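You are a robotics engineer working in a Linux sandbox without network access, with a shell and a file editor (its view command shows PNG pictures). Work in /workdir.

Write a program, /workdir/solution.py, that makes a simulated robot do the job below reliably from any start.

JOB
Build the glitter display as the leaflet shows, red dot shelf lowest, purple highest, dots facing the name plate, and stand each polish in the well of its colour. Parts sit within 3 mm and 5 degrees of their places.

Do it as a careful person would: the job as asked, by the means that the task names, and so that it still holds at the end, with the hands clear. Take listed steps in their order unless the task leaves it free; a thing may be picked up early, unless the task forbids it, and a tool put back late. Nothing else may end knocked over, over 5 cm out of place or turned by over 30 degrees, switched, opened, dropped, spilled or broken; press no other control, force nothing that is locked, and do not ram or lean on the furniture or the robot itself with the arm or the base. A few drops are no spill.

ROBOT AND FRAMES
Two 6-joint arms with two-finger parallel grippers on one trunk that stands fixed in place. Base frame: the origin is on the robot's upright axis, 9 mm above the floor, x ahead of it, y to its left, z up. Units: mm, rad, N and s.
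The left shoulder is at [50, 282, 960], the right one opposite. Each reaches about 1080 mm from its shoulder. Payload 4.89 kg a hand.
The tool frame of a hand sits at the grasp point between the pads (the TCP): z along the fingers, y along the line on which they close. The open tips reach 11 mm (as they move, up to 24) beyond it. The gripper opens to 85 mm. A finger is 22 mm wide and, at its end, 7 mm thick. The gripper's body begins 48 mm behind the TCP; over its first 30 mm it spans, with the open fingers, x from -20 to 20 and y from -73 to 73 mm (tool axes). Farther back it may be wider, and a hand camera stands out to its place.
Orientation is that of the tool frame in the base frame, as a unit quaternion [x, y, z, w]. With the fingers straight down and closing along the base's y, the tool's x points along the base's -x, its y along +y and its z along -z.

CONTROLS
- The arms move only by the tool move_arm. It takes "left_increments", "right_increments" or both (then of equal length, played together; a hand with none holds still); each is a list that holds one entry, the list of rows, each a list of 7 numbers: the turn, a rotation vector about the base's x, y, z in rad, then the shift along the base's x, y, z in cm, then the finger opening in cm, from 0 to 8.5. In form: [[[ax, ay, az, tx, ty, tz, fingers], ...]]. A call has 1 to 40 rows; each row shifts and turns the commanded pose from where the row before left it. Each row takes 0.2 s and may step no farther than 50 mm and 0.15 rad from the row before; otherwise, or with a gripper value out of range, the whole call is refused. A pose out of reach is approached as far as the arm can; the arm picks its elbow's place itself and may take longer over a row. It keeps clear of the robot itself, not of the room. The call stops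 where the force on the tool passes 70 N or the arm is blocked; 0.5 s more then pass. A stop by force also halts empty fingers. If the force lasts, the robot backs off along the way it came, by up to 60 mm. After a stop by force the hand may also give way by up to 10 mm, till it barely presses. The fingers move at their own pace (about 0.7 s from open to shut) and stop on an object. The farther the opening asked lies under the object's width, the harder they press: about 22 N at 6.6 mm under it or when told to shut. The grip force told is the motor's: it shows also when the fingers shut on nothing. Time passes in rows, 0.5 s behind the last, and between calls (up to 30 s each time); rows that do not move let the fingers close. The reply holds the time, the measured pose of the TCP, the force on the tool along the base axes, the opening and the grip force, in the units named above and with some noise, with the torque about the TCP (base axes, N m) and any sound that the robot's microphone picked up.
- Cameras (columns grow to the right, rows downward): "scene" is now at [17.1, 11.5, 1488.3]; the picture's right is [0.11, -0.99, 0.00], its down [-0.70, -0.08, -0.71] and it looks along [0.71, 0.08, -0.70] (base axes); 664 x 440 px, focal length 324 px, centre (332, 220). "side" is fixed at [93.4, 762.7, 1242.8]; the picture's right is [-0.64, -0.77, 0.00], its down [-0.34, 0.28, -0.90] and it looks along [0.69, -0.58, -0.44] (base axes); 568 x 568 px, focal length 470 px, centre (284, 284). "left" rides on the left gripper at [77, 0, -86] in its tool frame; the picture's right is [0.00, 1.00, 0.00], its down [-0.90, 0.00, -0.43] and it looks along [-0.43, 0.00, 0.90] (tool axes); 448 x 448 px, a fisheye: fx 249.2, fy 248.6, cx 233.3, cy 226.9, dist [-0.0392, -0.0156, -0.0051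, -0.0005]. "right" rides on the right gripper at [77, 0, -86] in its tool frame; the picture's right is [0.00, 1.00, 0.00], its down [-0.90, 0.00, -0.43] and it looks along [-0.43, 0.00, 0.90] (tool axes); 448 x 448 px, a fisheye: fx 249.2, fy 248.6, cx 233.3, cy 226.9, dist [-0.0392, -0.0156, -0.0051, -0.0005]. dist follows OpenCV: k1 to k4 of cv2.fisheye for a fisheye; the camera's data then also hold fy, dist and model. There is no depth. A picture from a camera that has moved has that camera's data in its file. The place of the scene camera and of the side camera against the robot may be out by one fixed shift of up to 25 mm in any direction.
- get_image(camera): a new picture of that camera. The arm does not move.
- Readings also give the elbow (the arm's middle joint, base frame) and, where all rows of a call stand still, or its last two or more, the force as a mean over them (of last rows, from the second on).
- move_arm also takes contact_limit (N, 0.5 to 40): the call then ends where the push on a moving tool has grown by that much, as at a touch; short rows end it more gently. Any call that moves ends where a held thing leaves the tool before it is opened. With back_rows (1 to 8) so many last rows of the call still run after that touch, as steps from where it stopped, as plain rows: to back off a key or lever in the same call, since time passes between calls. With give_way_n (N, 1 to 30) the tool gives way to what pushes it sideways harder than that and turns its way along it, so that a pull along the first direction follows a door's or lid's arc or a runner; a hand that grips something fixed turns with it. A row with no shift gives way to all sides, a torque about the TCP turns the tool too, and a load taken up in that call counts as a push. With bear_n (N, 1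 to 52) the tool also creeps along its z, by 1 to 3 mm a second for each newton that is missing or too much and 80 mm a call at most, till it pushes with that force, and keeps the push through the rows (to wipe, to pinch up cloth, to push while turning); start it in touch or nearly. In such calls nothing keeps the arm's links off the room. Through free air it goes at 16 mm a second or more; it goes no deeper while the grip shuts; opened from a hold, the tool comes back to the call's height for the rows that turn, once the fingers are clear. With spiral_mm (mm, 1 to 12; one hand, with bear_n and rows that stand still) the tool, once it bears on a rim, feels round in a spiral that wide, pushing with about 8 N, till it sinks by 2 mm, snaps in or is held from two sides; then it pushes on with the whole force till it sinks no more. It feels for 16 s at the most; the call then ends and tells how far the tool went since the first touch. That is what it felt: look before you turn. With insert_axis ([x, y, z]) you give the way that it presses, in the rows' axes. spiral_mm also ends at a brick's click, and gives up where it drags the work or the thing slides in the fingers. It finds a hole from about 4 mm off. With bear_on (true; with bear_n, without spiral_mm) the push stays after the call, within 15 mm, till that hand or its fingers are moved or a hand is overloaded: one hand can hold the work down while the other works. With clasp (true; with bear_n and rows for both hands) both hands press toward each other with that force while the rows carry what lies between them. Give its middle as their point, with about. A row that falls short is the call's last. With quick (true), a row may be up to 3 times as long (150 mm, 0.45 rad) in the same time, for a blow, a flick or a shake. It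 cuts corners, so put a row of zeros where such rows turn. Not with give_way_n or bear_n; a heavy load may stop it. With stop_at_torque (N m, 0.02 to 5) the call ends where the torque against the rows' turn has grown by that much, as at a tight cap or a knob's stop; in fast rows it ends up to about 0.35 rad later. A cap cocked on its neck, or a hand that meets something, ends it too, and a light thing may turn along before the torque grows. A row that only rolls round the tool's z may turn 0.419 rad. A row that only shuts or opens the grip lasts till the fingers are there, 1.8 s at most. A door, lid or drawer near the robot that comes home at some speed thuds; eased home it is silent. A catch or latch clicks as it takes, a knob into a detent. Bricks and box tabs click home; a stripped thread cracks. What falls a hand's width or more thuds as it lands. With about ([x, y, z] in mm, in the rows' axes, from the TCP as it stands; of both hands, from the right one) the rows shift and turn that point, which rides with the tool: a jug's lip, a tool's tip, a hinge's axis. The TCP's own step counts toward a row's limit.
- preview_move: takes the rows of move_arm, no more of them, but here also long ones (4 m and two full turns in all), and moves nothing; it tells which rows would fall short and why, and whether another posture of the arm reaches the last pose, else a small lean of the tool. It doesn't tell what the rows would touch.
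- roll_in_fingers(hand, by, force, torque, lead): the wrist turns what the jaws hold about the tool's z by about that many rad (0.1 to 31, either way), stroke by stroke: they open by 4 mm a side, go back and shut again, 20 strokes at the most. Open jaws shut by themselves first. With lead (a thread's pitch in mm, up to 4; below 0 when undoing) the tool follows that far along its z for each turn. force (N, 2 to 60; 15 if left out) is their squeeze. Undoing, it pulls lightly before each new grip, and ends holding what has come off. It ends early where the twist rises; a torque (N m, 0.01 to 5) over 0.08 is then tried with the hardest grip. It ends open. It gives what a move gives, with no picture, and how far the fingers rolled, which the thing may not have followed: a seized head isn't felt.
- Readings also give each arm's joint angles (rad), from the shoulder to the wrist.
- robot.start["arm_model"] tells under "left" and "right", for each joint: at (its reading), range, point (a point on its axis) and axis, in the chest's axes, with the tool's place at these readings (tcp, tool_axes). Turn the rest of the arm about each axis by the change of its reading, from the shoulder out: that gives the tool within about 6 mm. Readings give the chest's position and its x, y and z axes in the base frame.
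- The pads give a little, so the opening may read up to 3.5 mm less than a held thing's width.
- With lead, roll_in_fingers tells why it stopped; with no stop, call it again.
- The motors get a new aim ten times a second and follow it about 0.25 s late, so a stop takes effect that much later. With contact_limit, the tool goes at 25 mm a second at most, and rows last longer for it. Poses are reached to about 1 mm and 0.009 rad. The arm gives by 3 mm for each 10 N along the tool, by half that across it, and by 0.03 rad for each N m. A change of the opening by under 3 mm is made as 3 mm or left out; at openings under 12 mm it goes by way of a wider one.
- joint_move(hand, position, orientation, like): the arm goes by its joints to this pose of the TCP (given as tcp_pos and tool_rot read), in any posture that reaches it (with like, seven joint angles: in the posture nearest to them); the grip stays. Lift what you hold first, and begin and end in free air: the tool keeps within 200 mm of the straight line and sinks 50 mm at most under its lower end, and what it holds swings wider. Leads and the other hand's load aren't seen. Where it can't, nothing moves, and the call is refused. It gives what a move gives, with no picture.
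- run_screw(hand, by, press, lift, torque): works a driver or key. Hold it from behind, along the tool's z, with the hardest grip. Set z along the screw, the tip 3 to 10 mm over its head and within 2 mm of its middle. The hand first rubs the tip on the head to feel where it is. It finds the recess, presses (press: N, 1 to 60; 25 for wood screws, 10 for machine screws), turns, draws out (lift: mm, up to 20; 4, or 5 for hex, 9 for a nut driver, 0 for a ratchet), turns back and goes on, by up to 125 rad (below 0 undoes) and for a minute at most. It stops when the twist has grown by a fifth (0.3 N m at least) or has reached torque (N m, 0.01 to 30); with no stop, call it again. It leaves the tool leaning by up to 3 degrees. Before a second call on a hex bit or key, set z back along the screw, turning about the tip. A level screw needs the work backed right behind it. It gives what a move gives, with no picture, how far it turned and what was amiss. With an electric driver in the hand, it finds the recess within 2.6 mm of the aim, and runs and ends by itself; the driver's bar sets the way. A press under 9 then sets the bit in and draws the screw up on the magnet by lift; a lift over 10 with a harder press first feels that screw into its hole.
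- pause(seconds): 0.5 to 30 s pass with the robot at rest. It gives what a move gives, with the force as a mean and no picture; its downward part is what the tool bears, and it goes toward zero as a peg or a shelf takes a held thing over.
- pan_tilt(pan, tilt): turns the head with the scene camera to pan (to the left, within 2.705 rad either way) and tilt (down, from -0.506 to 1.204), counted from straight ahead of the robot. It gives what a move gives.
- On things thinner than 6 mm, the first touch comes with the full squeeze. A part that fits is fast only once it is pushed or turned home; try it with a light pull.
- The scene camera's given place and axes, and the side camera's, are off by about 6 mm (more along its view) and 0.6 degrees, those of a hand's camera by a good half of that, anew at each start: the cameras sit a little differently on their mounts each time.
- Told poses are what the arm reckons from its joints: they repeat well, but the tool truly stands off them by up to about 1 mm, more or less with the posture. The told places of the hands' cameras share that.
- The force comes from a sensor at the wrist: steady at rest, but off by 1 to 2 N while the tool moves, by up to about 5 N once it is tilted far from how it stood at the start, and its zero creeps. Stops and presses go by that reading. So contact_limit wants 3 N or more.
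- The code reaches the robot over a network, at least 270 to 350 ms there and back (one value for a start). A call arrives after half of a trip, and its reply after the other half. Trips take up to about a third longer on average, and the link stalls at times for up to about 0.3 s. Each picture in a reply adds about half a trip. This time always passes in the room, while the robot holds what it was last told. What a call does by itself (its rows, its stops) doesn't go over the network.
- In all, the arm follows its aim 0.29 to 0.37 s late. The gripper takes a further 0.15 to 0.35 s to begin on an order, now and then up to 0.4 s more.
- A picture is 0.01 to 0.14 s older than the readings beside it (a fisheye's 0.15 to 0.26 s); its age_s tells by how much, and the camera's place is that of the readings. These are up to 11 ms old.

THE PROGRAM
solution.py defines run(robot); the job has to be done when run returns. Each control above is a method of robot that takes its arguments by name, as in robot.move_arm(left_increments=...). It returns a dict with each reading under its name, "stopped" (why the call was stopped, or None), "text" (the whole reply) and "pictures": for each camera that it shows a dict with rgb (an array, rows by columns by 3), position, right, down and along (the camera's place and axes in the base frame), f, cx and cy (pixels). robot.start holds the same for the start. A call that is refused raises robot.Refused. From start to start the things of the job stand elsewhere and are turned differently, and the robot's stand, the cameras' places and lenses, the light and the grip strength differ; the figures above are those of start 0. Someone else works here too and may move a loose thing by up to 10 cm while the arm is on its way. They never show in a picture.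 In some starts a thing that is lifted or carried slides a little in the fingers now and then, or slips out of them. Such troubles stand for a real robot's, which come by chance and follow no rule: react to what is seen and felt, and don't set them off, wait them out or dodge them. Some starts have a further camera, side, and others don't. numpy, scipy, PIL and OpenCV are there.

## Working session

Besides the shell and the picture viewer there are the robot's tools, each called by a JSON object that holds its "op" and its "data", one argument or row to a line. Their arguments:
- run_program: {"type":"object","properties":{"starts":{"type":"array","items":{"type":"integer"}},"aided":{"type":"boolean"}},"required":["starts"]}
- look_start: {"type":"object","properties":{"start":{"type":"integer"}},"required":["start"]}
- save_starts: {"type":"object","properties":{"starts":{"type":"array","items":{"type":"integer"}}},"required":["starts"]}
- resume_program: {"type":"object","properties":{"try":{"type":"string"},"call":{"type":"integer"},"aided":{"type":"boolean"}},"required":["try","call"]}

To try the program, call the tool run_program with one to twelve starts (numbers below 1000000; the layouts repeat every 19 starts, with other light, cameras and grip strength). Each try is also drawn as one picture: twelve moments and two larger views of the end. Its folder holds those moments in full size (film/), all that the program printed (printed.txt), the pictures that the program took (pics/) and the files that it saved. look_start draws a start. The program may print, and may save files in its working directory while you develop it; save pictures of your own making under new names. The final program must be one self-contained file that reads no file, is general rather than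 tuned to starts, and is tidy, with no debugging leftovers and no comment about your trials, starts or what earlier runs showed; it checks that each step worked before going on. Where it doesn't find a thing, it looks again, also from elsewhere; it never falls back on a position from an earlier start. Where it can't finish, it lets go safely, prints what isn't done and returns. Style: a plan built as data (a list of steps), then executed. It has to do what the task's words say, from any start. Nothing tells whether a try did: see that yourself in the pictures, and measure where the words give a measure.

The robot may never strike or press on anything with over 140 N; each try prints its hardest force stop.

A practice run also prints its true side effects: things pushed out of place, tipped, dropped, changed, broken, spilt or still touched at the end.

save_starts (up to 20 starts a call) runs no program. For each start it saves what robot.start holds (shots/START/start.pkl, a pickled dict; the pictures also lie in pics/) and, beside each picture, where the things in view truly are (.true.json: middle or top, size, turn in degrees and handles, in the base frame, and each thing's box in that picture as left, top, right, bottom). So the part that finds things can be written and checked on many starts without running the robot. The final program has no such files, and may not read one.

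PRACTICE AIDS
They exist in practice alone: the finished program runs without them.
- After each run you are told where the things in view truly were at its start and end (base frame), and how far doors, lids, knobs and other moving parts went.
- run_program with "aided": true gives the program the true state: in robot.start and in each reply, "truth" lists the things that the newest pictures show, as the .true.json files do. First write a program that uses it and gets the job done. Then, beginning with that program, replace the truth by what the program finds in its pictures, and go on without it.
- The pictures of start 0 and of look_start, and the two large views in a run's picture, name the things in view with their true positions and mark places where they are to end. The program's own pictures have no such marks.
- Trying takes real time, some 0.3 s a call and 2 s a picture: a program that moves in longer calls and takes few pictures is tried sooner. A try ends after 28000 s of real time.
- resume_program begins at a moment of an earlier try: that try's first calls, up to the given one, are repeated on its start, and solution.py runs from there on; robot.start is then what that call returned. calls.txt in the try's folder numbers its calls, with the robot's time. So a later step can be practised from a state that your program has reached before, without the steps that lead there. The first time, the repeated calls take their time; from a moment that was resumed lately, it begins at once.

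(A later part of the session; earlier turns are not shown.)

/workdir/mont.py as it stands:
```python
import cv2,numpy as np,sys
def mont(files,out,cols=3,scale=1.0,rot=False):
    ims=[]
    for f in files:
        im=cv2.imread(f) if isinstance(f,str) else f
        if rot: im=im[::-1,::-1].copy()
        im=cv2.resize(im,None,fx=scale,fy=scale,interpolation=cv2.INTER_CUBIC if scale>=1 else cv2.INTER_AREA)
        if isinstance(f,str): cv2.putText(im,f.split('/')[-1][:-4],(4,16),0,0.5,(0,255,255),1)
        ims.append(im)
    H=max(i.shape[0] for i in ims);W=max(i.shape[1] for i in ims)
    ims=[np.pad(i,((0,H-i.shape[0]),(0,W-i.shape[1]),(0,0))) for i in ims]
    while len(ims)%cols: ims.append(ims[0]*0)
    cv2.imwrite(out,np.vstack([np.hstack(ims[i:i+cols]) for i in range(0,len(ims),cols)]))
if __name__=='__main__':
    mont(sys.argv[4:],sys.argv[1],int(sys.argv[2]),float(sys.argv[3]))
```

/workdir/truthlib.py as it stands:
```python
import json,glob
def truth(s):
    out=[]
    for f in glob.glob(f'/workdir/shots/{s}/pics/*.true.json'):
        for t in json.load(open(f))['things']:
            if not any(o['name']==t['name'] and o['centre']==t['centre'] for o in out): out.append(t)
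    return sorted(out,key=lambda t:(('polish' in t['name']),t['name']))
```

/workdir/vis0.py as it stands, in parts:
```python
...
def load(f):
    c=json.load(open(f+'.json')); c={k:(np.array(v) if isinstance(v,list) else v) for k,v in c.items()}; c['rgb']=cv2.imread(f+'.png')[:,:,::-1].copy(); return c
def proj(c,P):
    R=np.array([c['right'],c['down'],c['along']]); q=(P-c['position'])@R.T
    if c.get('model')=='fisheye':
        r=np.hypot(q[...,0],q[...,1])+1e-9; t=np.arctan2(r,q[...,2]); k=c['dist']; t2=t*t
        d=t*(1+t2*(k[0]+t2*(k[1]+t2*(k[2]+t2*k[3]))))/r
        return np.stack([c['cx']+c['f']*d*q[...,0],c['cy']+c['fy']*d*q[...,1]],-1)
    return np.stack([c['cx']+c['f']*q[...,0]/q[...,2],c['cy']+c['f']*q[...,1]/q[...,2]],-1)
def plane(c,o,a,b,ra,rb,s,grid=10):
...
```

```bash
cd /workdir; cut -c1-330 runs/003_start0/printed.txt | sed 's/ None / /; s/ {}$//' | head -78
```

```text
[820 115 900] left [820.0, 115.2, 898.8] [0.001, 1.0, 0.0, -0.001] F [-0.7, 0.0, -0.6] open 85.2 0.1 2.4
[820.3, 115.2, 899.5]
[820 115 900] left [820.1, 115.3, 900.6] [0.0, 1.0, 0.0, 0.0] F [-0.4, 0.2, -0.3] open 85.2 0.0 6.2
[820 115 900] left [819.3, 115.0, 899.5] [0.0, 1.0, 0.0, 0.001] F [-0.8, 0.1, -0.3] open 85.2 0.1 7.4
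[820 115 900] left [820.5, 115.1, 900.4] [0.0, 1.0, 0.0, 0.0] F [-0.2, 0.2, 0.4] open 85.2 0.1 8.6
zero left [820.5, 115.0, 900.5] [0.0, 1.0, 0.0, 0.0] F [-0.3, 0.2, 0.3] open 85.2 0.1 9.9 {'left_mean force': [-0.26, 0.21, 0.41], 'right_mean force': [-0.35, 0.32, 0.34]}
zero left [820.5, 115.0, 900.5] [0.0, 1.0, 0.0, 0.0] F [-0.4, 0.1, 0.0] open 85.2 0.0 11.1 {'left_mean force': [-0.26, 0.19, 0.4], 'right_mean force': [-0.32, 0.33, 0.31]}
+0.3 left [820.5, 115.0, 900.5] [0.0, 1.0, 0.0, 0.0] F [-0.2, 0.4, 0.4] open 85.2 0.0 12.3
+0.3 left [820.5, 115.0, 900.5] [0.0, 1.0, 0.0, 0.0] F [0.0, 0.2, 0.1] open 85.2 0.1 13.6
+0.3 left [821.4, 114.2, 900.4] [0.0, 1.0, 0.0, 0.0] F [0.3, 0.3, 0.0] open 85.2 0.1 14.8
[863.4 115.8 894. ] left [863.2, 116.8, 893.7] [-0.642, 0.767, 0.001, -0.001] F [0.2, -0.1, -0.2] open 85.2 0.0 17.9
[837. 115. 894.] left [837.1, 114.1, 894.6] [-0.001, 1.0, 0.0, 0.001] F [0.4, -0.5, 0.6] open 85.2 0.0 22.9
[850. 123. 894.] left [850.9, 123.1, 893.8] [0.708, 0.707, 0.002, -0.002] F [-0.3, 0.1, 0.2] open 85.2 0.0 28.2
[824.2 116.6 874. ] left [823.7, 115.7, 874.5] [0.996, 0.087, 0.001, -0.003] F [0.2, -0.8, -0.2] open 85.2 0.0 33.1
[850.  220.3 904. ] left [849.5, 220.9, 903.7] [0.684, 0.682, -0.182, 0.187] F [0.2, 0.5, -1.0] open 85.2 0.2 38.3
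[749.7 115.  894. ] left [749.4, 114.9, 894.9] [0.001, 0.965, -0.003, 0.261] F [-2.8, 0.4, 2.3] open 85.2 0.1 43.6
[760 470 900] left [759.7, 469.4, 899.3] [-0.003, 1.0, -0.001, -0.004] F [0.0, -1.0, 0.6] open 85.2 0.1 48.4
[760 470 800] left [760.7, 470.0, 800.1] [0.002, 1.0, 0.001, 0.0] F [-0.3, -0.7, 0.2] open 85.2 0.1 50.0
grip left [760.5, 470.0, 800.2] [0.002, 1.0, 0.001, 0.001] F [-0.3, -0.5, -0.1] open 85.2 0.0 51.2 {'left_mean force': [-0.26, -0.61, 0.23], 'right_mean force': [-0.19, 0.25, -0.01]}
grip left [760.5, 470.0, 800.2] [0.002, 1.0, 0.001, 0.001] F [-0.1, -0.7, 0.2] open 60.5 0.1 55.5 {'left_mean force': [-0.23, -0.64, 0.15], 'right_mean force': [-0.18, 0.33, 0.0]}
grip left [760.5, 470.0, 800.2] [0.002, 1.0, 0.001, 0.001] F [-0.4, -0.6, 0.0] open 48.4 0.1 59.0 {'left_mean force': [-0.26, -0.57, 0.16], 'right_mean force': [-0.11, 0.32, -0.02]}
grip left [760.5, 470.0, 800.2] [0.002, 1.0, 0.001, 0.001] F [-0.2, -0.7, 0.0] open 35.2 0.0 62.4 {'left_mean force': [-0.22, -0.53, 0.12], 'right_mean force': [-0.11, 0.3, -0.02]}
grip left [760.5, 470.0, 800.2] [0.002, 1.0, 0.001, 0.001] F [-0.3, -0.4, 0.1] open 17.9 0.0 66.0 {'left_mean force': [-0.18, -0.55, 0.16], 'right_mean force': [-0.05, 0.28, 0.0]}
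grip left [760.5, 470.0, 800.2] [0.002, 1.0, 0.001, 0.001] F [-0.1, -0.7, 0.4] open 0.0 16.4 69.5 {'left_mean force': [-0.19, -0.6, 0.18], 'right_mean force': [-0.03, 0.29, -0.02]}
[760.5 470.  730.2] left [760.5, 470.0, 754.8] [0.002, 1.0, 0.001, 0.0] F [0.1, 0.2, 1.5] open 0.0 16.2 stopped in row 11 (left hand): the force on the tool changed by as much as was asked; the commanded pose now lies on the row's line, as far along as the tool got 74.6 {'stopped in row 11 (left hand)': "the force on the tool ch
[760.4, 469.9, 754.8] [-0.1, -0.1, 0.6]
[760.4 469.9 774.8] left [760.4, 470.1, 774.3] [0.002, 1.0, 0.001, 0.001] F [-0.1, 0.0, 0.2] open 0.0 16.6 77.7
grip left [760.4, 470.1, 774.4] [0.002, 1.0, 0.001, 0.001] F [0.0, 0.0, 0.3] open 17.9 0.2 79.3 {'left_mean force': [0.16, 0.01, 0.2], 'right_mean force': [0.11, 0.16, 0.45]}
[760.4 470.1 734.4] left [760.4, 470.2, 755.1] [0.002, 1.0, 0.001, 0.0] F [-0.5, 0.4, 1.0] open 17.9 0.1 stopped in row 12 (left hand): the force on the tool changed by as much as was asked; the commanded pose now lies on the row's line, as far along as the tool got 82.6 {'stopped in row 12 (left hand)': "the force on the tool c
[760.4 470.2 765.1] left [760.2, 470.0, 764.7] [0.002, 1.0, 0.001, 0.001] F [-0.2, -0.2, -0.2] open 17.9 0.2 83.9
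grip left [760.3, 470.1, 764.8] [0.002, 1.0, 0.001, 0.001] F [-0.5, -0.2, 0.2] open 34.8 0.0 85.5 {'left_mean force': [-0.49, -0.05, -0.1], 'right_mean force': [0.16, 0.21, 0.48]}
[760.3 470.1 724.8] left [760.5, 470.2, 753.9] [0.002, 1.0, 0.001, 0.0] F [-0.3, -0.8, 1.7] open 34.8 0.2 stopped in row 8 (left hand): the force on the tool changed by as much as was asked; the commanded pose now lies on the row's line, as far along as the tool got 88.0 {'stopped in row 8 (left hand)': "the force on the tool ch
[760.5 470.2 763.9] left [760.1, 470.1, 763.9] [0.002, 1.0, 0.001, 0.001] F [-0.3, 0.4, 0.0] open 34.8 0.0 89.2
grip left [760.2, 470.2, 764.0] [0.002, 1.0, 0.001, 0.001] F [-0.2, 0.3, 0.5] open 48.0 0.1 90.8 {'left_mean force': [-0.45, 0.12, 0.07], 'right_mean force': [0.19, 0.26, 0.54]}
[760.2 470.2 724. ] left [760.5, 470.2, 752.2] [0.002, 1.0, 0.0, 0.0] F [0.2, 0.2, 1.3] open 48.0 0.1 stopped in row 9 (left hand): the force on the tool changed by as much as was asked; the commanded pose now lies on the row's line, as far along as the tool got 93.5 {'stopped in row 9 (left hand)': "the force on the tool change
[760.5 470.2 762.2] left [760.3, 470.2, 762.1] [0.002, 1.0, 0.001, 0.001] F [-0.3, -0.4, 0.1] open 48.0 0.0 94.8
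grip left [760.4, 470.2, 762.2] [0.002, 1.0, 0.001, 0.001] F [0.1, -0.4, 0.3] open 60.1 0.0 96.4 {'left_mean force': [-0.13, -0.29, 0.32], 'right_mean force': [-0.09, 0.28, 0.64]}
[760.4 470.2 722.2] left [760.3, 470.4, 749.7] [0.002, 1.0, 0.001, 0.0] F [0.3, -0.1, 0.5] open 60.1 0.0 stopped in row 9 (left hand): the force on the tool changed by as much as was asked; the commanded pose now lies on the row's line, as far along as the tool got 99.0 {'stopped in row 9 (left hand)': "the force on the tool cha
[760.3 470.4 759.7] left [760.2, 470.1, 759.6] [0.002, 1.0, 0.001, 0.001] F [0.1, -0.9, 0.0] open 60.1 0.0 100.2
grip left [760.3, 470.1, 759.6] [0.002, 1.0, 0.001, 0.001] F [0.2, -0.6, -0.1] open 85.2 0.1 102.2 {'left_mean force': [0.14, -0.93, 0.1], 'right_mean force': [-0.04, 0.23, 0.64]}
[760.3 470.1 719.6] left [760.4, 470.3, 741.8] [0.002, 1.0, 0.001, 0.0] F [0.2, 0.2, 1.8] open 85.2 0.0 stopped in row 11 (left hand): the force on the tool changed by as much as was asked; the commanded pose now lies on the row's line, as far along as the tool got 105.4 {'stopped in row 11 (left hand)': "the force on the tool c
[760.4 470.3 751.8] left [760.2, 470.3, 752.0] [0.002, 1.0, 0.001, 0.001] F [0.1, 0.0, -0.1] open 85.2 0.1 106.6
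[760.2 470.3 882. ] left [760.3, 470.4, 882.0] [0.002, 1.0, 0.002, 0.003] F [-0.3, -0.5, 0.0] open 40.0 0.1 108.5
[673 200 860] left [673.0, 199.6, 859.5] [0.468, 0.884, 0.003, -0.002] F [0.4, -0.1, -0.1] open 40.0 0.1 111.1
[673 200 768] left [673.5, 200.4, 767.9] [0.468, 0.884, -0.002, 0.001] F [-0.4, -0.3, 0.2] open 40.0 0.1 112.8
grip left [673.3, 200.5, 767.8] [0.472, 0.882, -0.001, 0.002] F [0.2, -0.7, 0.5] open 12.0 21.9 116.3 {'left_mean force': [-0.2, -0.51, 0.44], 'right_mean force': [0.08, 0.08, 0.71]}
[673.3 200.5 847.8] left [672.5, 200.2, 847.4] [0.472, 0.882, -0.002, 0.001] F [0.2, 0.1, -0.4] open 12.0 21.8 117.8
   TRUTH [('name plate', [673.0, 200.0, 826.0], 124.0, 0, [811.0, 841.0])] [672.7, 200.2, 847.7] [0.0, 0.2, -0.6]
[775 115 800] left [775.7, 114.4, 800.9] [0.705, 0.709, 0.001, 0.0] F [0.1, 0.1, -0.3] open 12.0 21.5 121.7
[775 115 796] left [774.8, 115.5, 795.4] [0.708, 0.706, -0.002, -0.004] F [0.8, 0.2, 0.0] open 12.0 21.7 123.0
   TRUTH [('display plinth', [855.0, 115.0, 742.0], -90.0, 0, [731.0, 753.0]), ('name plate', [775.0, 116.0, 774.0], 90.0, 1, [758.0, 789.0])] [774.8, 115.5, 795.7] [0.5, 0.5, 0.0]
[774.8 115.5 770.7] left [774.2, 115.2, 788.9] [0.709, 0.705, -0.004, -0.003] F [-0.3, 0.1, 1.4] open 12.0 21.6 stopped in row 7 (left hand): the force on the tool changed by as much as was asked; the commanded pose now lies on the row's line, as far along as the tool got 127.1 {'stopped in row 7 (left hand)': "the force on the 
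   TRUTH [('display plinth', [855.0, 115.0, 742.0], -90.0, 0, [731.0, 753.0]), ('name plate', [774.0, 115.0, 768.0], 90.0, 0, [753.0, 783.0])] [774.3, 115.0, 789.5] [-0.2, 0.0, 1.5]
[773.3 115.  789.5] left [774.3, 115.0, 789.5] [0.709, 0.705, -0.002, -0.001] F [-0.6, 0.0, 2.1] open 12.0 21.6 130.2
[773.3 115.  789.5] left [772.7, 115.6, 789.3] [0.709, 0.705, -0.001, 0.0] F [0.2, -0.2, 1.0] open 12.0 21.7 131.5
[771.7 115.6 789.3] left [771.8, 115.5, 789.1] [0.709, 0.705, -0.001, 0.0] F [0.5, 0.0, 1.6] open 12.0 21.7 132.7
[770.8 115.5 789.1] left [771.3, 115.4, 789.5] [0.709, 0.705, -0.001, 0.001] F [2.1, 0.4, 2.3] open 12.0 21.6 133.9
[770.3 115.4 789.5] left [769.9, 115.1, 790.0] [0.709, 0.705, -0.002, -0.001] F [-0.2, -0.8, 1.6] open 12.0 21.8 135.2
[768.9 115.1 790. ] left [769.0, 116.0, 790.1] [0.709, 0.705, -0.002, 0.001] F [0.3, -0.4, 3.7] open 12.0 22.4 136.4
[763.  116.  790.1] left [763.8, 115.2, 789.9] [0.709, 0.705, -0.001, 0.001] F [1.1, 0.4, 3.1] open 12.0 21.5 138.8
   TRUTH [('display plinth', [855.0, 115.0, 742.0], -90.0, 0, [731.0, 753.0]), ('name plate', [764.0, 116.0, 768.0], 90.0, 0, [753.0, 783.0])] [763.7, 115.2, 789.9] [1.1, 0.6, 3.2]
[775.  115.  789.9] left [773.6, 116.1, 788.6] [0.709, 0.705, -0.002, -0.001] F [-2.8, -0.7, -1.0] open 12.0 22.3 143.0
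grip left [774.5, 116.0, 789.3] [0.706, 0.708, -0.002, -0.001] F [-0.5, 0.3, -0.2] open 30.0 0.1 144.7 {'left_mean force': [-0.78, 0.41, 0.08], 'right_mean force': [-0.09, 0.21, 0.03]}
[774.5 116.  889.3] left [774.6, 116.1, 889.3] [0.706, 0.708, -0.002, 0.0] F [-0.2, -0.1, 0.2] open 30.0 0.0 146.3
   TRUTH [('display plinth', [855.0, 115.0, 742.0], -90.0, 0, [731.0, 753.0]), ('name plate', [773.0, 116.0, 760.0], 90.0, 0, [745.0, 775.0])] [774.6, 116.1, 889.0] [0.2, -0.6, 0.2]
[ 600  400 1000] left [598.7, 399.9, 998.9] [0.004, 1.0, -0.002, 0.002] F [-0.2, 0.0, -0.1] open 30.0 0.1 151.6
[773 -83 900] right [773.2, -83.3, 899.9] [0.0, 1.0, -0.001, -0.001] F [-0.1, -0.2, 0.2] open 45.2 0.1 154.3
[773 -83 812] right [773.4, -82.7, 812.4] [0.0, 1.0, 0.0, 0.0] F [0.1, 0.6, 0.7] open 45.2 0.1 157.8
grip right [773.4, -82.7, 812.5] [0.0, 1.0, 0.001, 0.0] F [0.0, 0.4, 0.5] open 18.5 21.8 161.5 {'left_mean force': [0.11, 0.17, 0.12], 'right_mean force': [0.41, 0.46, 0.44]}
   TRUTH [('fern green glitter nail polish', [773.0, -83.0, 758.0], 140.0, 0, [731.0, 785.0])] [773.4, -82.7, 812.5] [0.5, 0.4, 0.5]
[773.4 -82.7 932.5] right [773.3, -82.8, 932.6] [0.0, 1.0, 0.0, 0.0] F [0.3, 0.1, -1.0] open 18.5 21.4 165.0
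   TRUTH [('fern green glitter nail polish', [773.0, -83.0, 878.0], 140.0, 0, [851.0, 905.0])] [773.4, -82.7, 932.5] [0.0, -0.1, -1.1]
[ 700    0 1000] right [699.9, -0.2, 999.8] [0.0, 1.0, 0.0, 0.0] F [0.6, -0.1, -0.6] open 18.5 21.7 168.8
[700.   88.9 961.5] left [700.2, 89.4, 961.4] [0.598, 0.602, -0.373, 0.375] F [0.7, 2.2, 0.3] open 30.0 0.1 172.6
[ 700    0 1000] right [699.7, -0.0, 1000.2] [-0.001, 0.766, 0.001, 0.643] F [0.0, 0.3, 1.9] open 18.5 21.9 177.6
   TRUTH [('fern green glitter nail polish', [753.0, 0.0, 990.0], 102.0, 80, [961.0, 1019.0])] [700.2, 0.1, 999.9] [0.2, 0.1, 1.8]
[ 700    0 1000] right [699.6, 0.0, 1000.6] [0.002, 1.0, -0.002, 0.002] F [0.5, -0.1, -0.5] open 18.5 22.3 184.4
   TRUTH [('fern green glitter nail polish', [700.0, 0.0, 946.0], 140.0, 1, [919.0, 973.0])] [699.7, 0.0, 1000.3] [0.7, -0.1, -0.8]
```

```bash
cd /workdir && cut -c1-200 runs/003_start0/printed.txt | sed 's/ None / /; s/ {.*$//' | sed -n 79,100p; python3 -c "
import pickle,cv2
from mont import mont
L=pickle.load(open('runs/003_start0/log.pkl','rb'))
print([(i,l['tag']) for i,l in enumerate(L)])
sel=[l for l in L if l['tag'] in('plate held','plate over','bottle gripped','bottle side','cheek gripped','cheek side','cheek over')]
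mont([l['pic']['rgb'][:,:,::-1] for l in sel],'pics/a.png',3,1.4)
"
```

```text
[773 -83 900] right [773.5, -83.1, 900.0] [0.001, 1.0, -0.002, -0.001] F [0.1, 0.6, 0.1] open 18.5 21.9 188.2
[773 -83 820] right [772.6, -83.0, 819.5] [-0.003, 1.0, 0.004, 0.0] F [0.7, -0.7, 0.1] open 18.5 21.7 189.8
[772.6 -83.  799.5] right [772.5, -83.3, 812.5] [-0.003, 1.0, 0.004, 0.0] F [0.3, -0.3, 1.5] open 18.5 22.0 stopped in row 6 (right hand): the force on the tool changed by as much as was asked; the co
grip right [772.5, -83.3, 812.5] [-0.003, 1.0, 0.004, 0.0] F [0.7, -0.2, 0.6] open 40.4 0.0 193.7
[772.5 -83.3 892.5] right [772.5, -83.2, 892.6] [-0.003, 1.0, 0.004, 0.0] F [0.8, -0.3, -0.7] open 40.4 0.0 195.2
   TRUTH [('fern green glitter nail polish', [772.0, -83.0, 758.0], 141.0, 0, [731.0, 785.0])] [772.6, -83.1, 892.5] [0.5, -0.2, -0.7]
[926 -88 880] right [925.7, -88.2, 879.8] [0.062, 0.99, -0.01, 0.126] F [0.0, 0.0, 0.7] open 40.4 0.0 198.9
[926 -88 775] right [926.4, -87.9, 775.1] [0.062, 0.989, -0.008, 0.132] F [-0.6, 0.7, 1.0] open 40.4 0.1 202.4
grip right [926.4, -87.9, 775.1] [0.062, 0.989, -0.008, 0.132] F [-1.2, 0.5, 1.1] open 16.0 22.3 206.2
   TRUTH [('stepped cheek', [926.0, -88.0, 777.0], -97.0, 0, [731.0, 822.0]), ('stepped cheek', [918.0, -143.0, 777.0], -86.0, 0, [731.0, 822.0])] [926.4, -87.9, 775.1] [-1.1, 0.5, 1.0]
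[926.4 -87.9 885.1] right [926.3, -88.2, 885.0] [0.062, 0.989, -0.008, 0.131] F [0.0, 0.4, -0.4] open 16.0 21.9 209.8
   TRUTH [('stepped cheek', [926.0, -88.0, 887.0], -97.0, 0, [841.0, 932.0]), ('stepped cheek', [918.0, -143.0, 777.0], -86.0, 0, [731.0, 822.0])] [926.3, -88.0, 885.2] [0.2, 0.1, -0.7]
[700   0 950] right [700.6, 0.1, 950.2] [0.001, 0.991, 0.001, 0.131] F [-0.1, 0.4, 0.4] open 16.0 22.2 214.1
   TRUTH [('stepped cheek', [700.0, 0.0, 952.0], -90.0, 0, [906.0, 997.0]), ('stepped cheek', [918.0, -143.0, 777.0], -86.0, 0, [731.0, 822.0])] [700.2, 89.5, 961.3] [-0.4, 1.9, -0.5]
[ 600  400 1000] left [598.8, 400.0, 1000.9] [0.0, 1.0, 0.001, 0.003] F [0.4, -1.1, 1.2] open 30.0 0.2 221.8
[871   2 880] right [869.9, 2.4, 880.3] [-0.003, 0.991, 0.001, 0.13] F [-1.0, 0.1, -0.3] open 16.0 21.7 223.9
[871   2 805] right [871.0, 2.2, 805.5] [0.001, 0.991, -0.004, 0.13] F [0.4, -0.3, 0.1] open 16.0 21.4 227.2
[871   2 802] right [871.0, 2.2, 801.7] [0.001, 0.992, 0.0, 0.13] F [-0.3, -0.1, 0.2] open 16.0 21.6 228.5
   TRUTH [('display plinth', [855.0, 115.0, 742.0], -90.0, 0, [731.0, 753.0]), ('stepped cheek', [870.0, 2.0, 803.0], -90.0, 0, [757.0, 849.0]), ('stepped cheek', [918.0, -143.0, 777.0], -86.0, 0, [73
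[871.    2.2 776.8] right [870.3, 1.2, 794.7] [-0.004, 0.991, 0.0, 0.133] F [-0.3, -0.5, -0.2] open 16.0 21.5 stopped in row 8 (right hand): the force on the tool changed by as much as was asked; the 
   TRUTH [('display plinth', [855.0, 115.0, 742.0], -90.0, 0, [731.0, 753.0]), ('stepped cheek', [869.0, 2.0, 797.0], -90.0, 2, [748.0, 845.0]), ('stepped cheek', [918.0, -143.0, 777.0], -86.0, 0, [73
 right [868.0, -1.1, 787.9] [0.007, 0.991, 0.005, 0.135] F [0.3, 0.0, 0.9] open 16.0 22.0 stopped in row 3 (right hand): it sank and bears again, or is held from two sides; the commanded pose is now t
[(0, 'nopause'), (1, 'cal'), (2, 'cal'), (3, 'cal'), (4, 'cal'), (5, 'cal'), (6, 'cal'), (7, 'cal'), (8, 'finger'), (9, 'finger'), (10, 'finger'), (11, 'finger'), (12, 'finger'), (13, 'finger'), (14, 'touch'), (15, 'plate pre'), (16, 'plate held'), (17, 'plate over'), (18, 'plate in'), (19, 'plate pulled'), (20, 'plate done'), (21, 'bottle'), (22, 'bottle'), (23, 'bottle gripped'), (24, 'bottle held'), (25, 'bottle side'), (26, 'bottle held'), (27, 'bottle side'), (28, 'bottle held'), (29, 'bottle'), (30, 'cheek'), (31, 'cheek'), (32, 'cheek gripped'), (33, 'cheek held'), (34, 'cheek side'), (35, 'cheek held'), (36, 'cheek over'), (37, 'cheek over'), (38, 'cheek in'), (39, 'cheek in'), (40, 'cheek done'), (41, 'cal'), (42, 'cal'), (43, 'cal'), (44, 'cal'), (45, 'cal'), (46, 'cal')]
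```

View /workdir/pics/a.png

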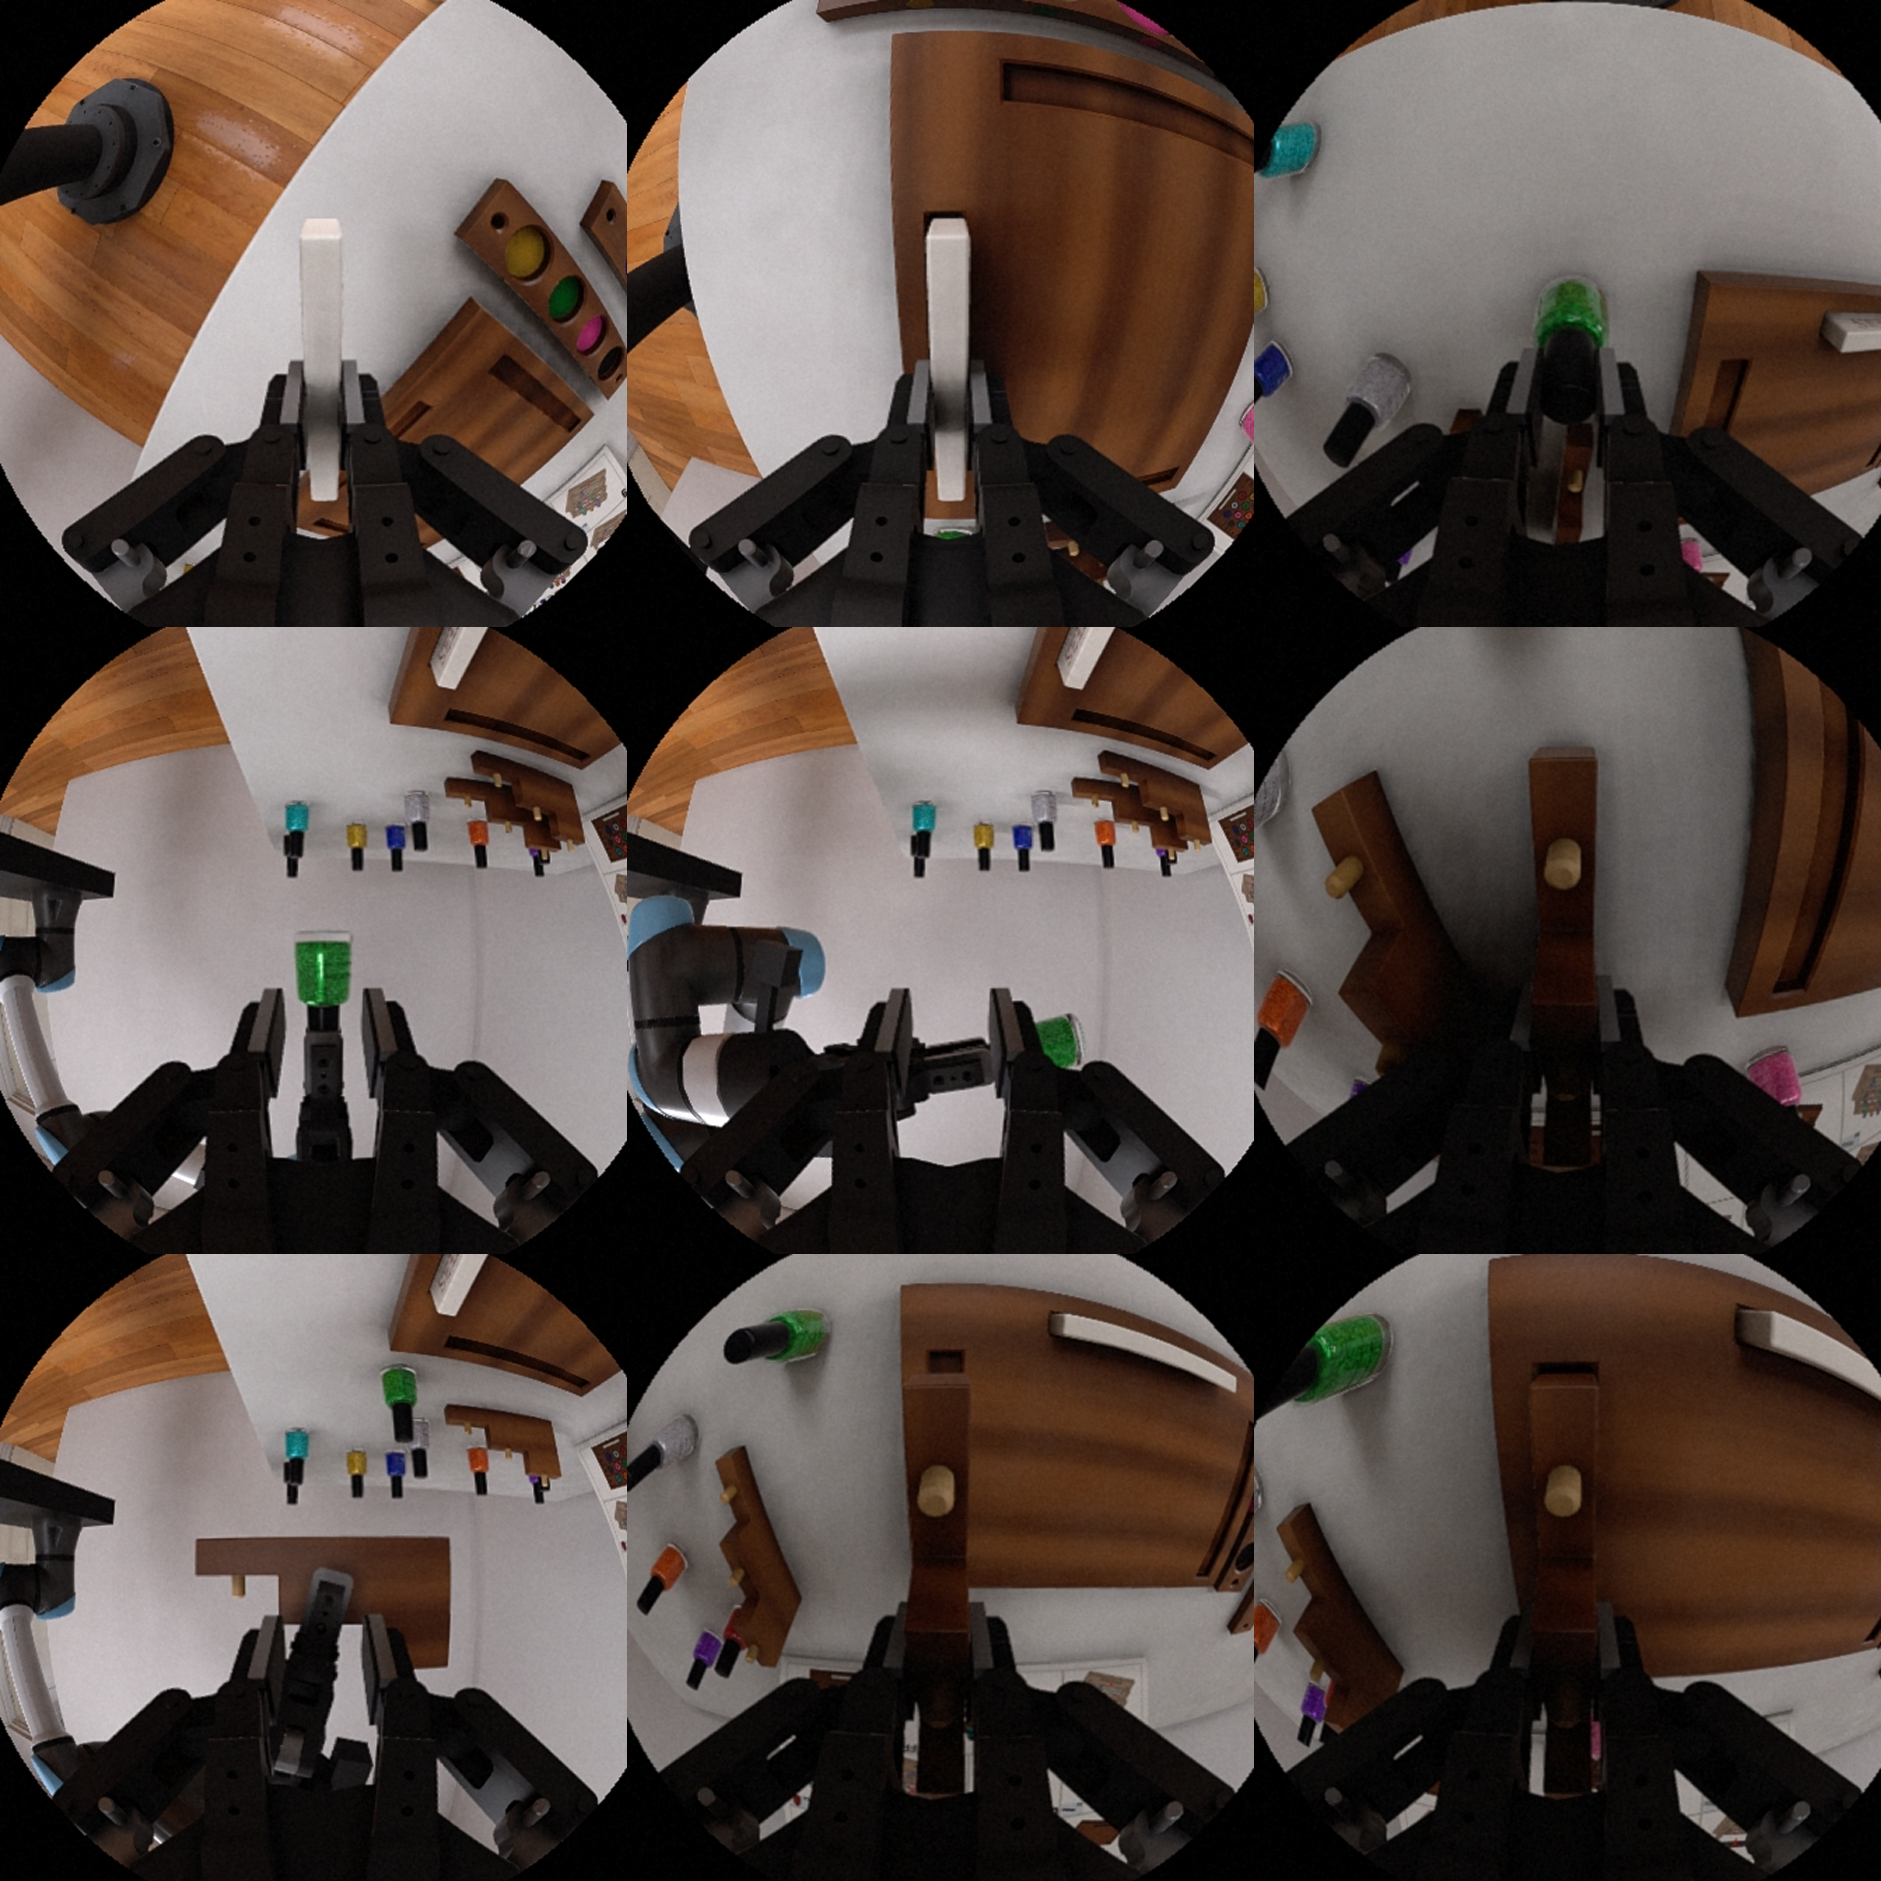

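```bash
cd /workdir
cat > cal0.py <<'E'
import numpy as np, cv2, pickle
from scipy.spatial.transform import Rotation as Rot
from vis0 import proj, plane
from mont import mont
np.set_printoptions(suppress=True,precision=2,linewidth=200)
def corr(c,e):
    R=np.array([c['right'],c['down'],c['along']]).T
    R2=R@Rot.from_rotvec(e[3:]).as_matrix()
    return dict(c,position=c['position']+R@e[:3],right=R2[:,0],down=R2[:,1],along=R2[:,2])
def box_edges(size,eye):
    h=np.array(size)/2; c=np.array([0,0,h[2]]); P=[];T=[]
    for a in range(3):
        b,d=(a+1)%3,(a+2)%3
        for sb in(-1,1):
            for sd in(-1,1):
                if (sb*(eye-c)[b]>h[b])!=(sd*(eye-c)[d]>h[d]):
                    for t in np.arange(-h[a]+4,h[a]-3,5):
                        p=c.copy();p[a]+=t;p[b]+=sb*h[b];p[d]+=sd*h[d];P.append(p);T.append(np.eye(3)[a])
    return np.array(P),np.array(T)
def Rz(a): return Rot.from_rotvec([0,0,a]).as_matrix()
def calib(views,objs,tz):
    e=np.zeros(6)
    for it,rng in enumerate([9,7,5,3,2,2,2]):
        n=7+3*len(objs); H=np.zeros((n,n)); g=np.zeros(n); out=[]
        for c0 in views:
            c=corr(c0,e); im=cv2.GaussianBlur(c['rgb'].astype(np.float32),(0,0),0.7); Rc=np.array([c['right'],c['down'],c['along']]).T; rs=[]
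            for k,(size,o) in enumerate(objs):
                R=Rz(o[2]);t=np.array([o[0],o[1],tz]); P,T=box_edges(size,R.T@(c['position']-t)); P=P@R.T+t;T=T@R.T
                uv=proj(c,P); J=np.stack([proj(c,P+0.1*v)-uv for v in np.eye(3)],-1)*10
                tt=np.einsum('nij,nj->ni',J,T); tt/=np.linalg.norm(tt,axis=1)[:,None]; nn=tt[:,::-1]*[1,-1]
                s=np.arange(-rng-1,rng+1.01,0.5); Q=(uv[:,None]+s[None,:,None]*nn[:,None]).astype(np.float32)
                pr=cv2.remap(im,Q[...,0],Q[...,1],cv2.INTER_CUBIC); G=np.linalg.norm(pr[:,2:]-pr[:,:-2],axis=2)
                i=G[:,1:-1].argmax(1)+1; a,b,d=[G[np.arange(len(i)),i+j] for j in(-1,0,1)]
                r=s[i+1]+0.25*(a-d)/(a-2*b+d-1e-9)
                ok=(b>15)&(b>=a)&(b>=d)&(np.hypot(*(uv-[233,227]).T)<225)&(uv.min(1)>8)&(uv.max(1)<440)&((uv[:,1]<260)|((abs(uv[:,0]-233)<70)&(uv[:,1]<370)))
                gg=np.einsum('ni,nij->nj',nn,J); A=np.zeros((len(r),n)); A[:,:3]=-gg@Rc; A[:,3:6]=-np.cross(P-c['position'],gg)@Rc; A[:,6]=gg[:,2]; A[:,7+3*k:9+3*k]=gg[:,:2]; A[:,9+3*k]=np.cross(P-t,gg)[:,2]
                w=ok/(1+(r/(rng*rng/16))**2); r=np.where(ok,r,0); H+=A.T@(A*w[:,None]); g+=A.T@(w*r); rs+=list(r[ok])
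            out.append(np.median(np.abs(rs)))
        pri=np.zeros(n)+1e-6; pri[:3]=1/9; pri[3:6]=1/0.006**2; g[:6]-=pri[:6]*e
        d=np.linalg.solve(H+np.diag(pri),g); e+=d[:6]; tz+=d[6]
        for k,(size,o) in enumerate(objs): o+=d[7+3*k:10+3*k]
    print('e',e[:3],np.degrees(e[3:]),'tz',round(tz,2),[(o[:2],round(np.degrees(o[2]),2)) for s,o in objs],'med',np.array(out))
    return e,tz,objs
L=pickle.load(open('runs/003_start0/log.pkl','rb')); L2=pickle.load(open('runs/002_start0/log.pkl','rb'))
def objs(): return [((274,204,22),np.array([855,115,np.radians(-90)])),((254,48,16),np.array([844,298,np.radians(-1)])),((254,48,16),np.array([921,379,np.radians(-178)]))]
eL,tzL,oL=calib([l['pic'] for l in L[1:8]],objs(),731)
eR,tzR,oR=calib([l['pic'] for l in L[41:47]],objs(),731)
if __name__=='__main__':
    calib([l['pic'] for l in L[2:5]],objs(),731)
    calib([l['pic'] for l in [L[2],L[4],L[7]]],objs(),731)
    calib([l['pic'] for l in [L[42],L[45],L[46]]],objs(),731)
    def ax(d): return (np.cos(d),np.sin(d),0),(-np.sin(d),np.cos(d),0)
    o=oL[0][1]
    a=plane(corr(L[3]['pic'],eL),(o[0],o[1],tzL+22),*ax(o[2]),(-70,70),(-105,-65),6,5)
    a2=plane(corr(L[2]['pic'],eL),(o[0],o[1],tzL+22),*ax(o[2]+np.pi/2),(-70,100),(-140,-95),5,5)[:,:840]
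    o=oL[1][1]
    a3=plane(corr(L2[12]['pictures']['left'],eL),(o[0],o[1],tzL+16),*ax(o[2]),(-135,5),(-28,28),6,5)
    b=plane(corr(L[34]['pic'],eL),(700.2,8,906),(1,0,0),(0,0,1),(-85,85),(-10,110),5,5)
    c=plane(corr(L[25]['pic'],eL),(699.6,0,918.5),(1,0,0),(0,0,1),(-40,40),(-10,110),6,5)
    R=Rot.from_quat(L[27]['read']['right_tool_rot']).as_matrix()
    d=plane(corr(L[27]['pic'],eL),(700,0,1000),R[:,2],R[:,0],(-300,100),(-70,170),2,10)
    mont([np.vstack([a,a2,a3]),b,c,d],'pics/a.png',2)
E
python3 cal0.py
```

```text
e [ 1.43 -2.28 -2.08] [-0.27  0.14  0.24] tz 731.28 [(array([854.69, 114.6 ]), np.float64(-90.13)), (array([843.7 , 298.39]), np.float64(-1.19)), (array([920.27, 379.78]), np.float64(-177.83))] med [0.29 0.19 0.22 0.16 0.25 0.2  0.28]
e [3.26 4.8  6.95] [-0.05  0.15 -0.07] tz 732.47 [(array([853.46, 113.52]), np.float64(-90.76)), (array([843.81, 299.7 ]), np.float64(-1.17)), (array([920.97, 380.66]), np.float64(-178.22))] med [0.26 0.3  0.22 0.29 0.47 0.11]
e [ 1.23 -2.31 -0.99] [-0.18  0.22  0.06] tz 730.27 [(array([854.64, 114.68]), np.float64(-89.93)), (array([843.16, 298.13]), np.float64(-0.97)), (array([919.52, 379.75]), np.float64(-177.89))] med [0.19 0.21 0.1 ]
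e [ 1.7  -1.68 -3.51] [-0.27  0.08  0.32] tz 732.9 [(array([854.68, 114.82]), np.float64(-90.23)), (array([844.  , 298.27]), np.float64(-1.28)), (array([919.44, 379.52]), np.float64(-177.96))] med [0.2  0.13 0.34]
e [3.51 4.3  7.03] [-0.03  0.07  0.12] tz 732.14 [(array([853.62, 113.63]), np.float64(-90.97)), (array([844.51, 300.16]), np.float64(-1.13)), (array([921.82, 380.67]), np.float64(-178.19))] med [0.19 0.43 0.11]
```

View /workdir/pics/a.png

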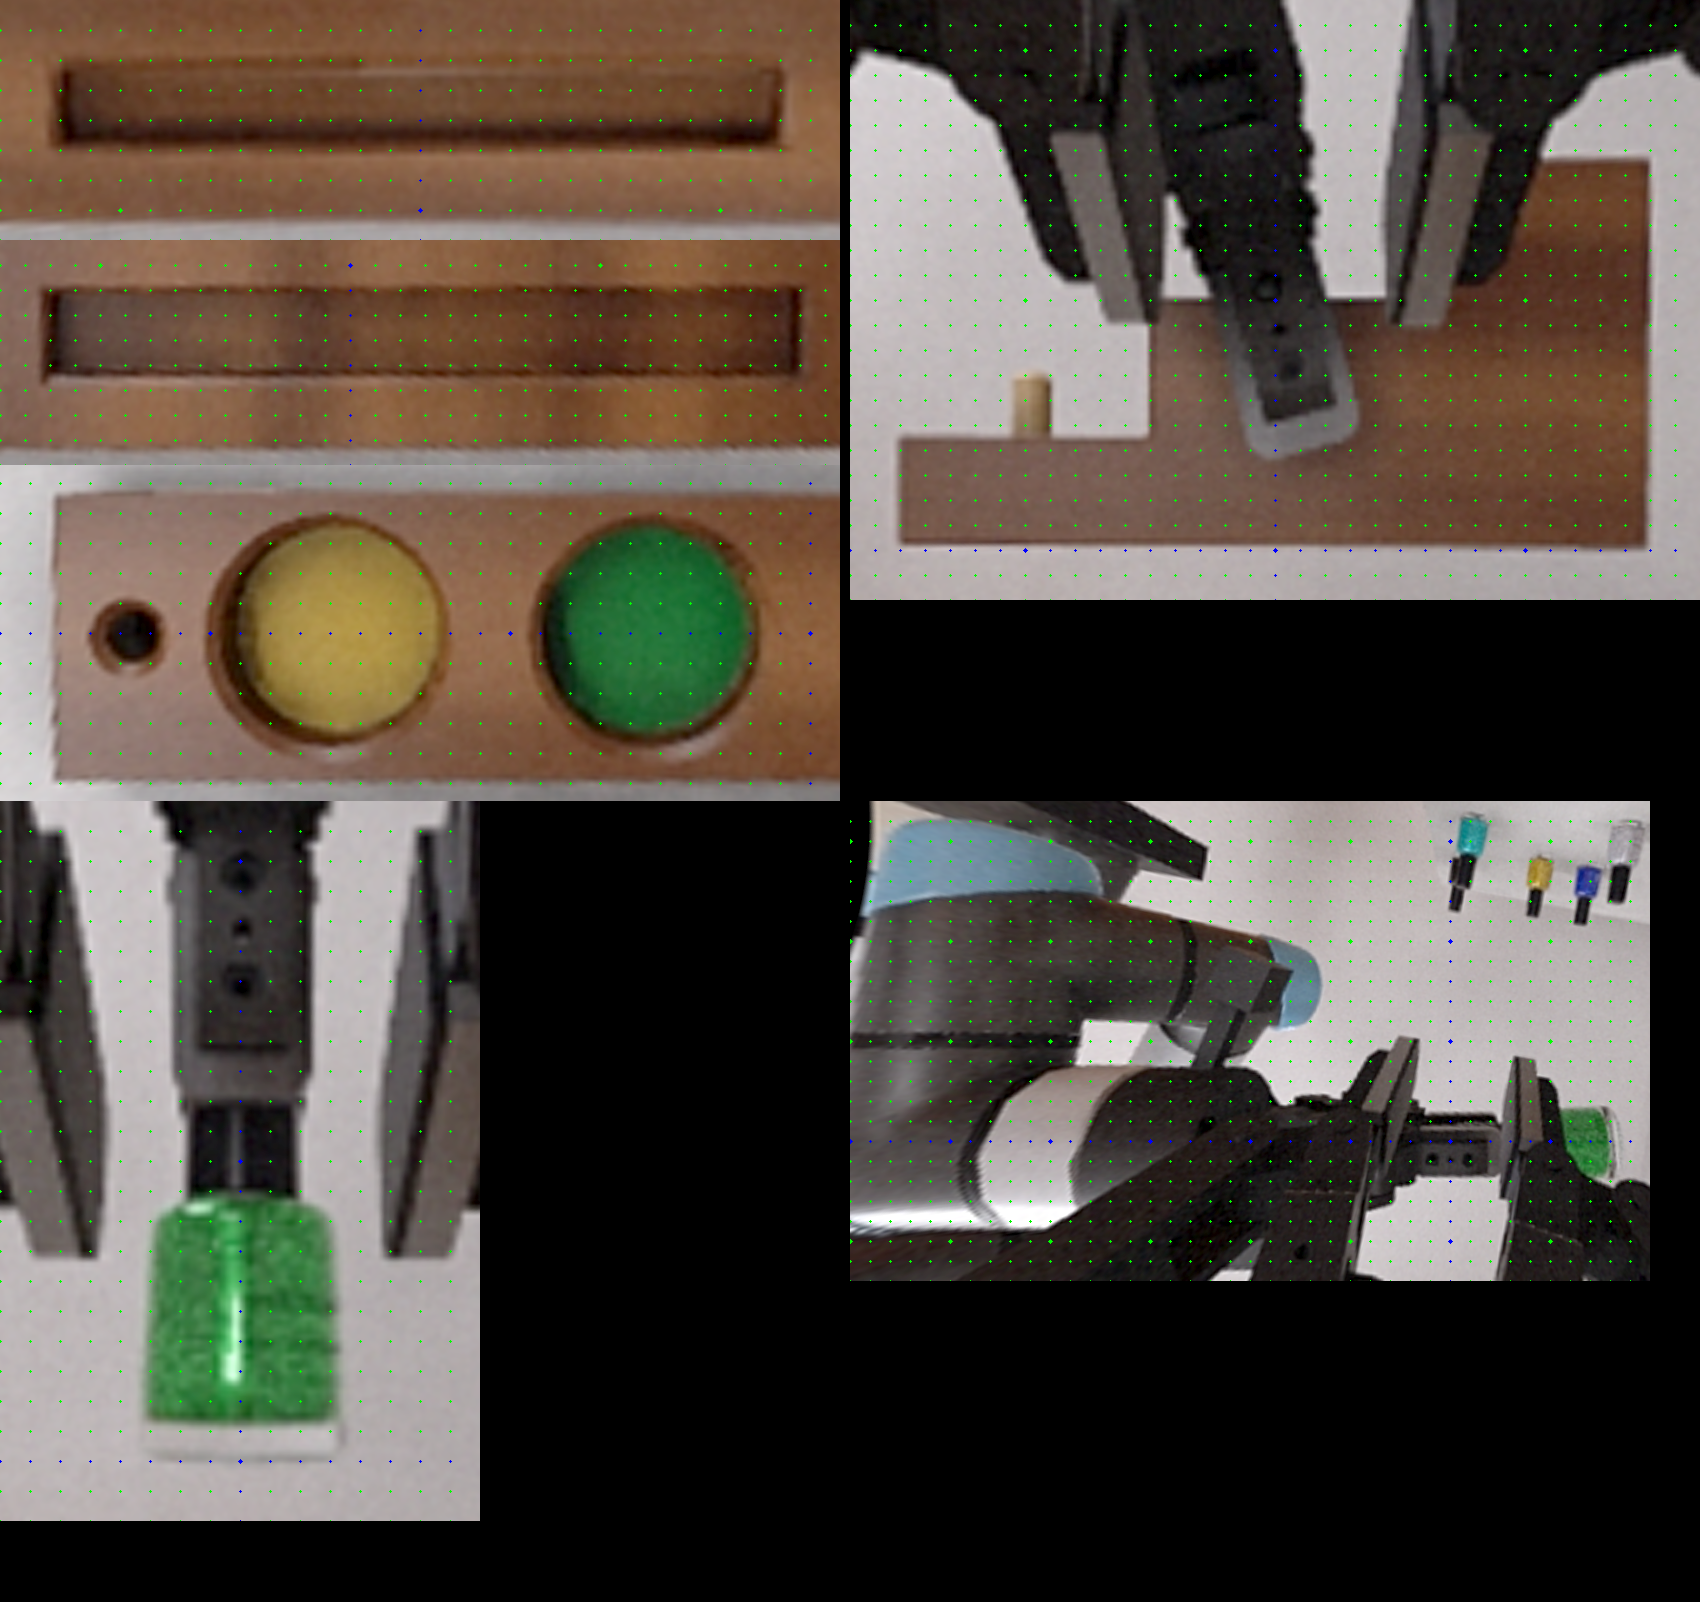

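```bash
cd /workdir
python3 -c "
import pickle,cv2,numpy as np
L=pickle.load(open('runs/003_start0/log.pkl','rb'))
im=np.percentile([l['pic']['rgb'] for l in L[:9]],75,axis=0)
im=(255*(im/255.)**0.55).astype(np.uint8)[250:,:,::-1]
im=cv2.resize(im,None,fx=4,fy=4,interpolation=cv2.INTER_CUBIC)
for u in range(0,448,10):
  for v in range(250,448,10):
    cv2.circle(im,(u*4+2,(v-250)*4+2),2 if u%50==0 and v%50==0 else 1,(0,255,0),-1)
cv2.imwrite('pics/a.png',im)
"
```

```text
(no output)
```

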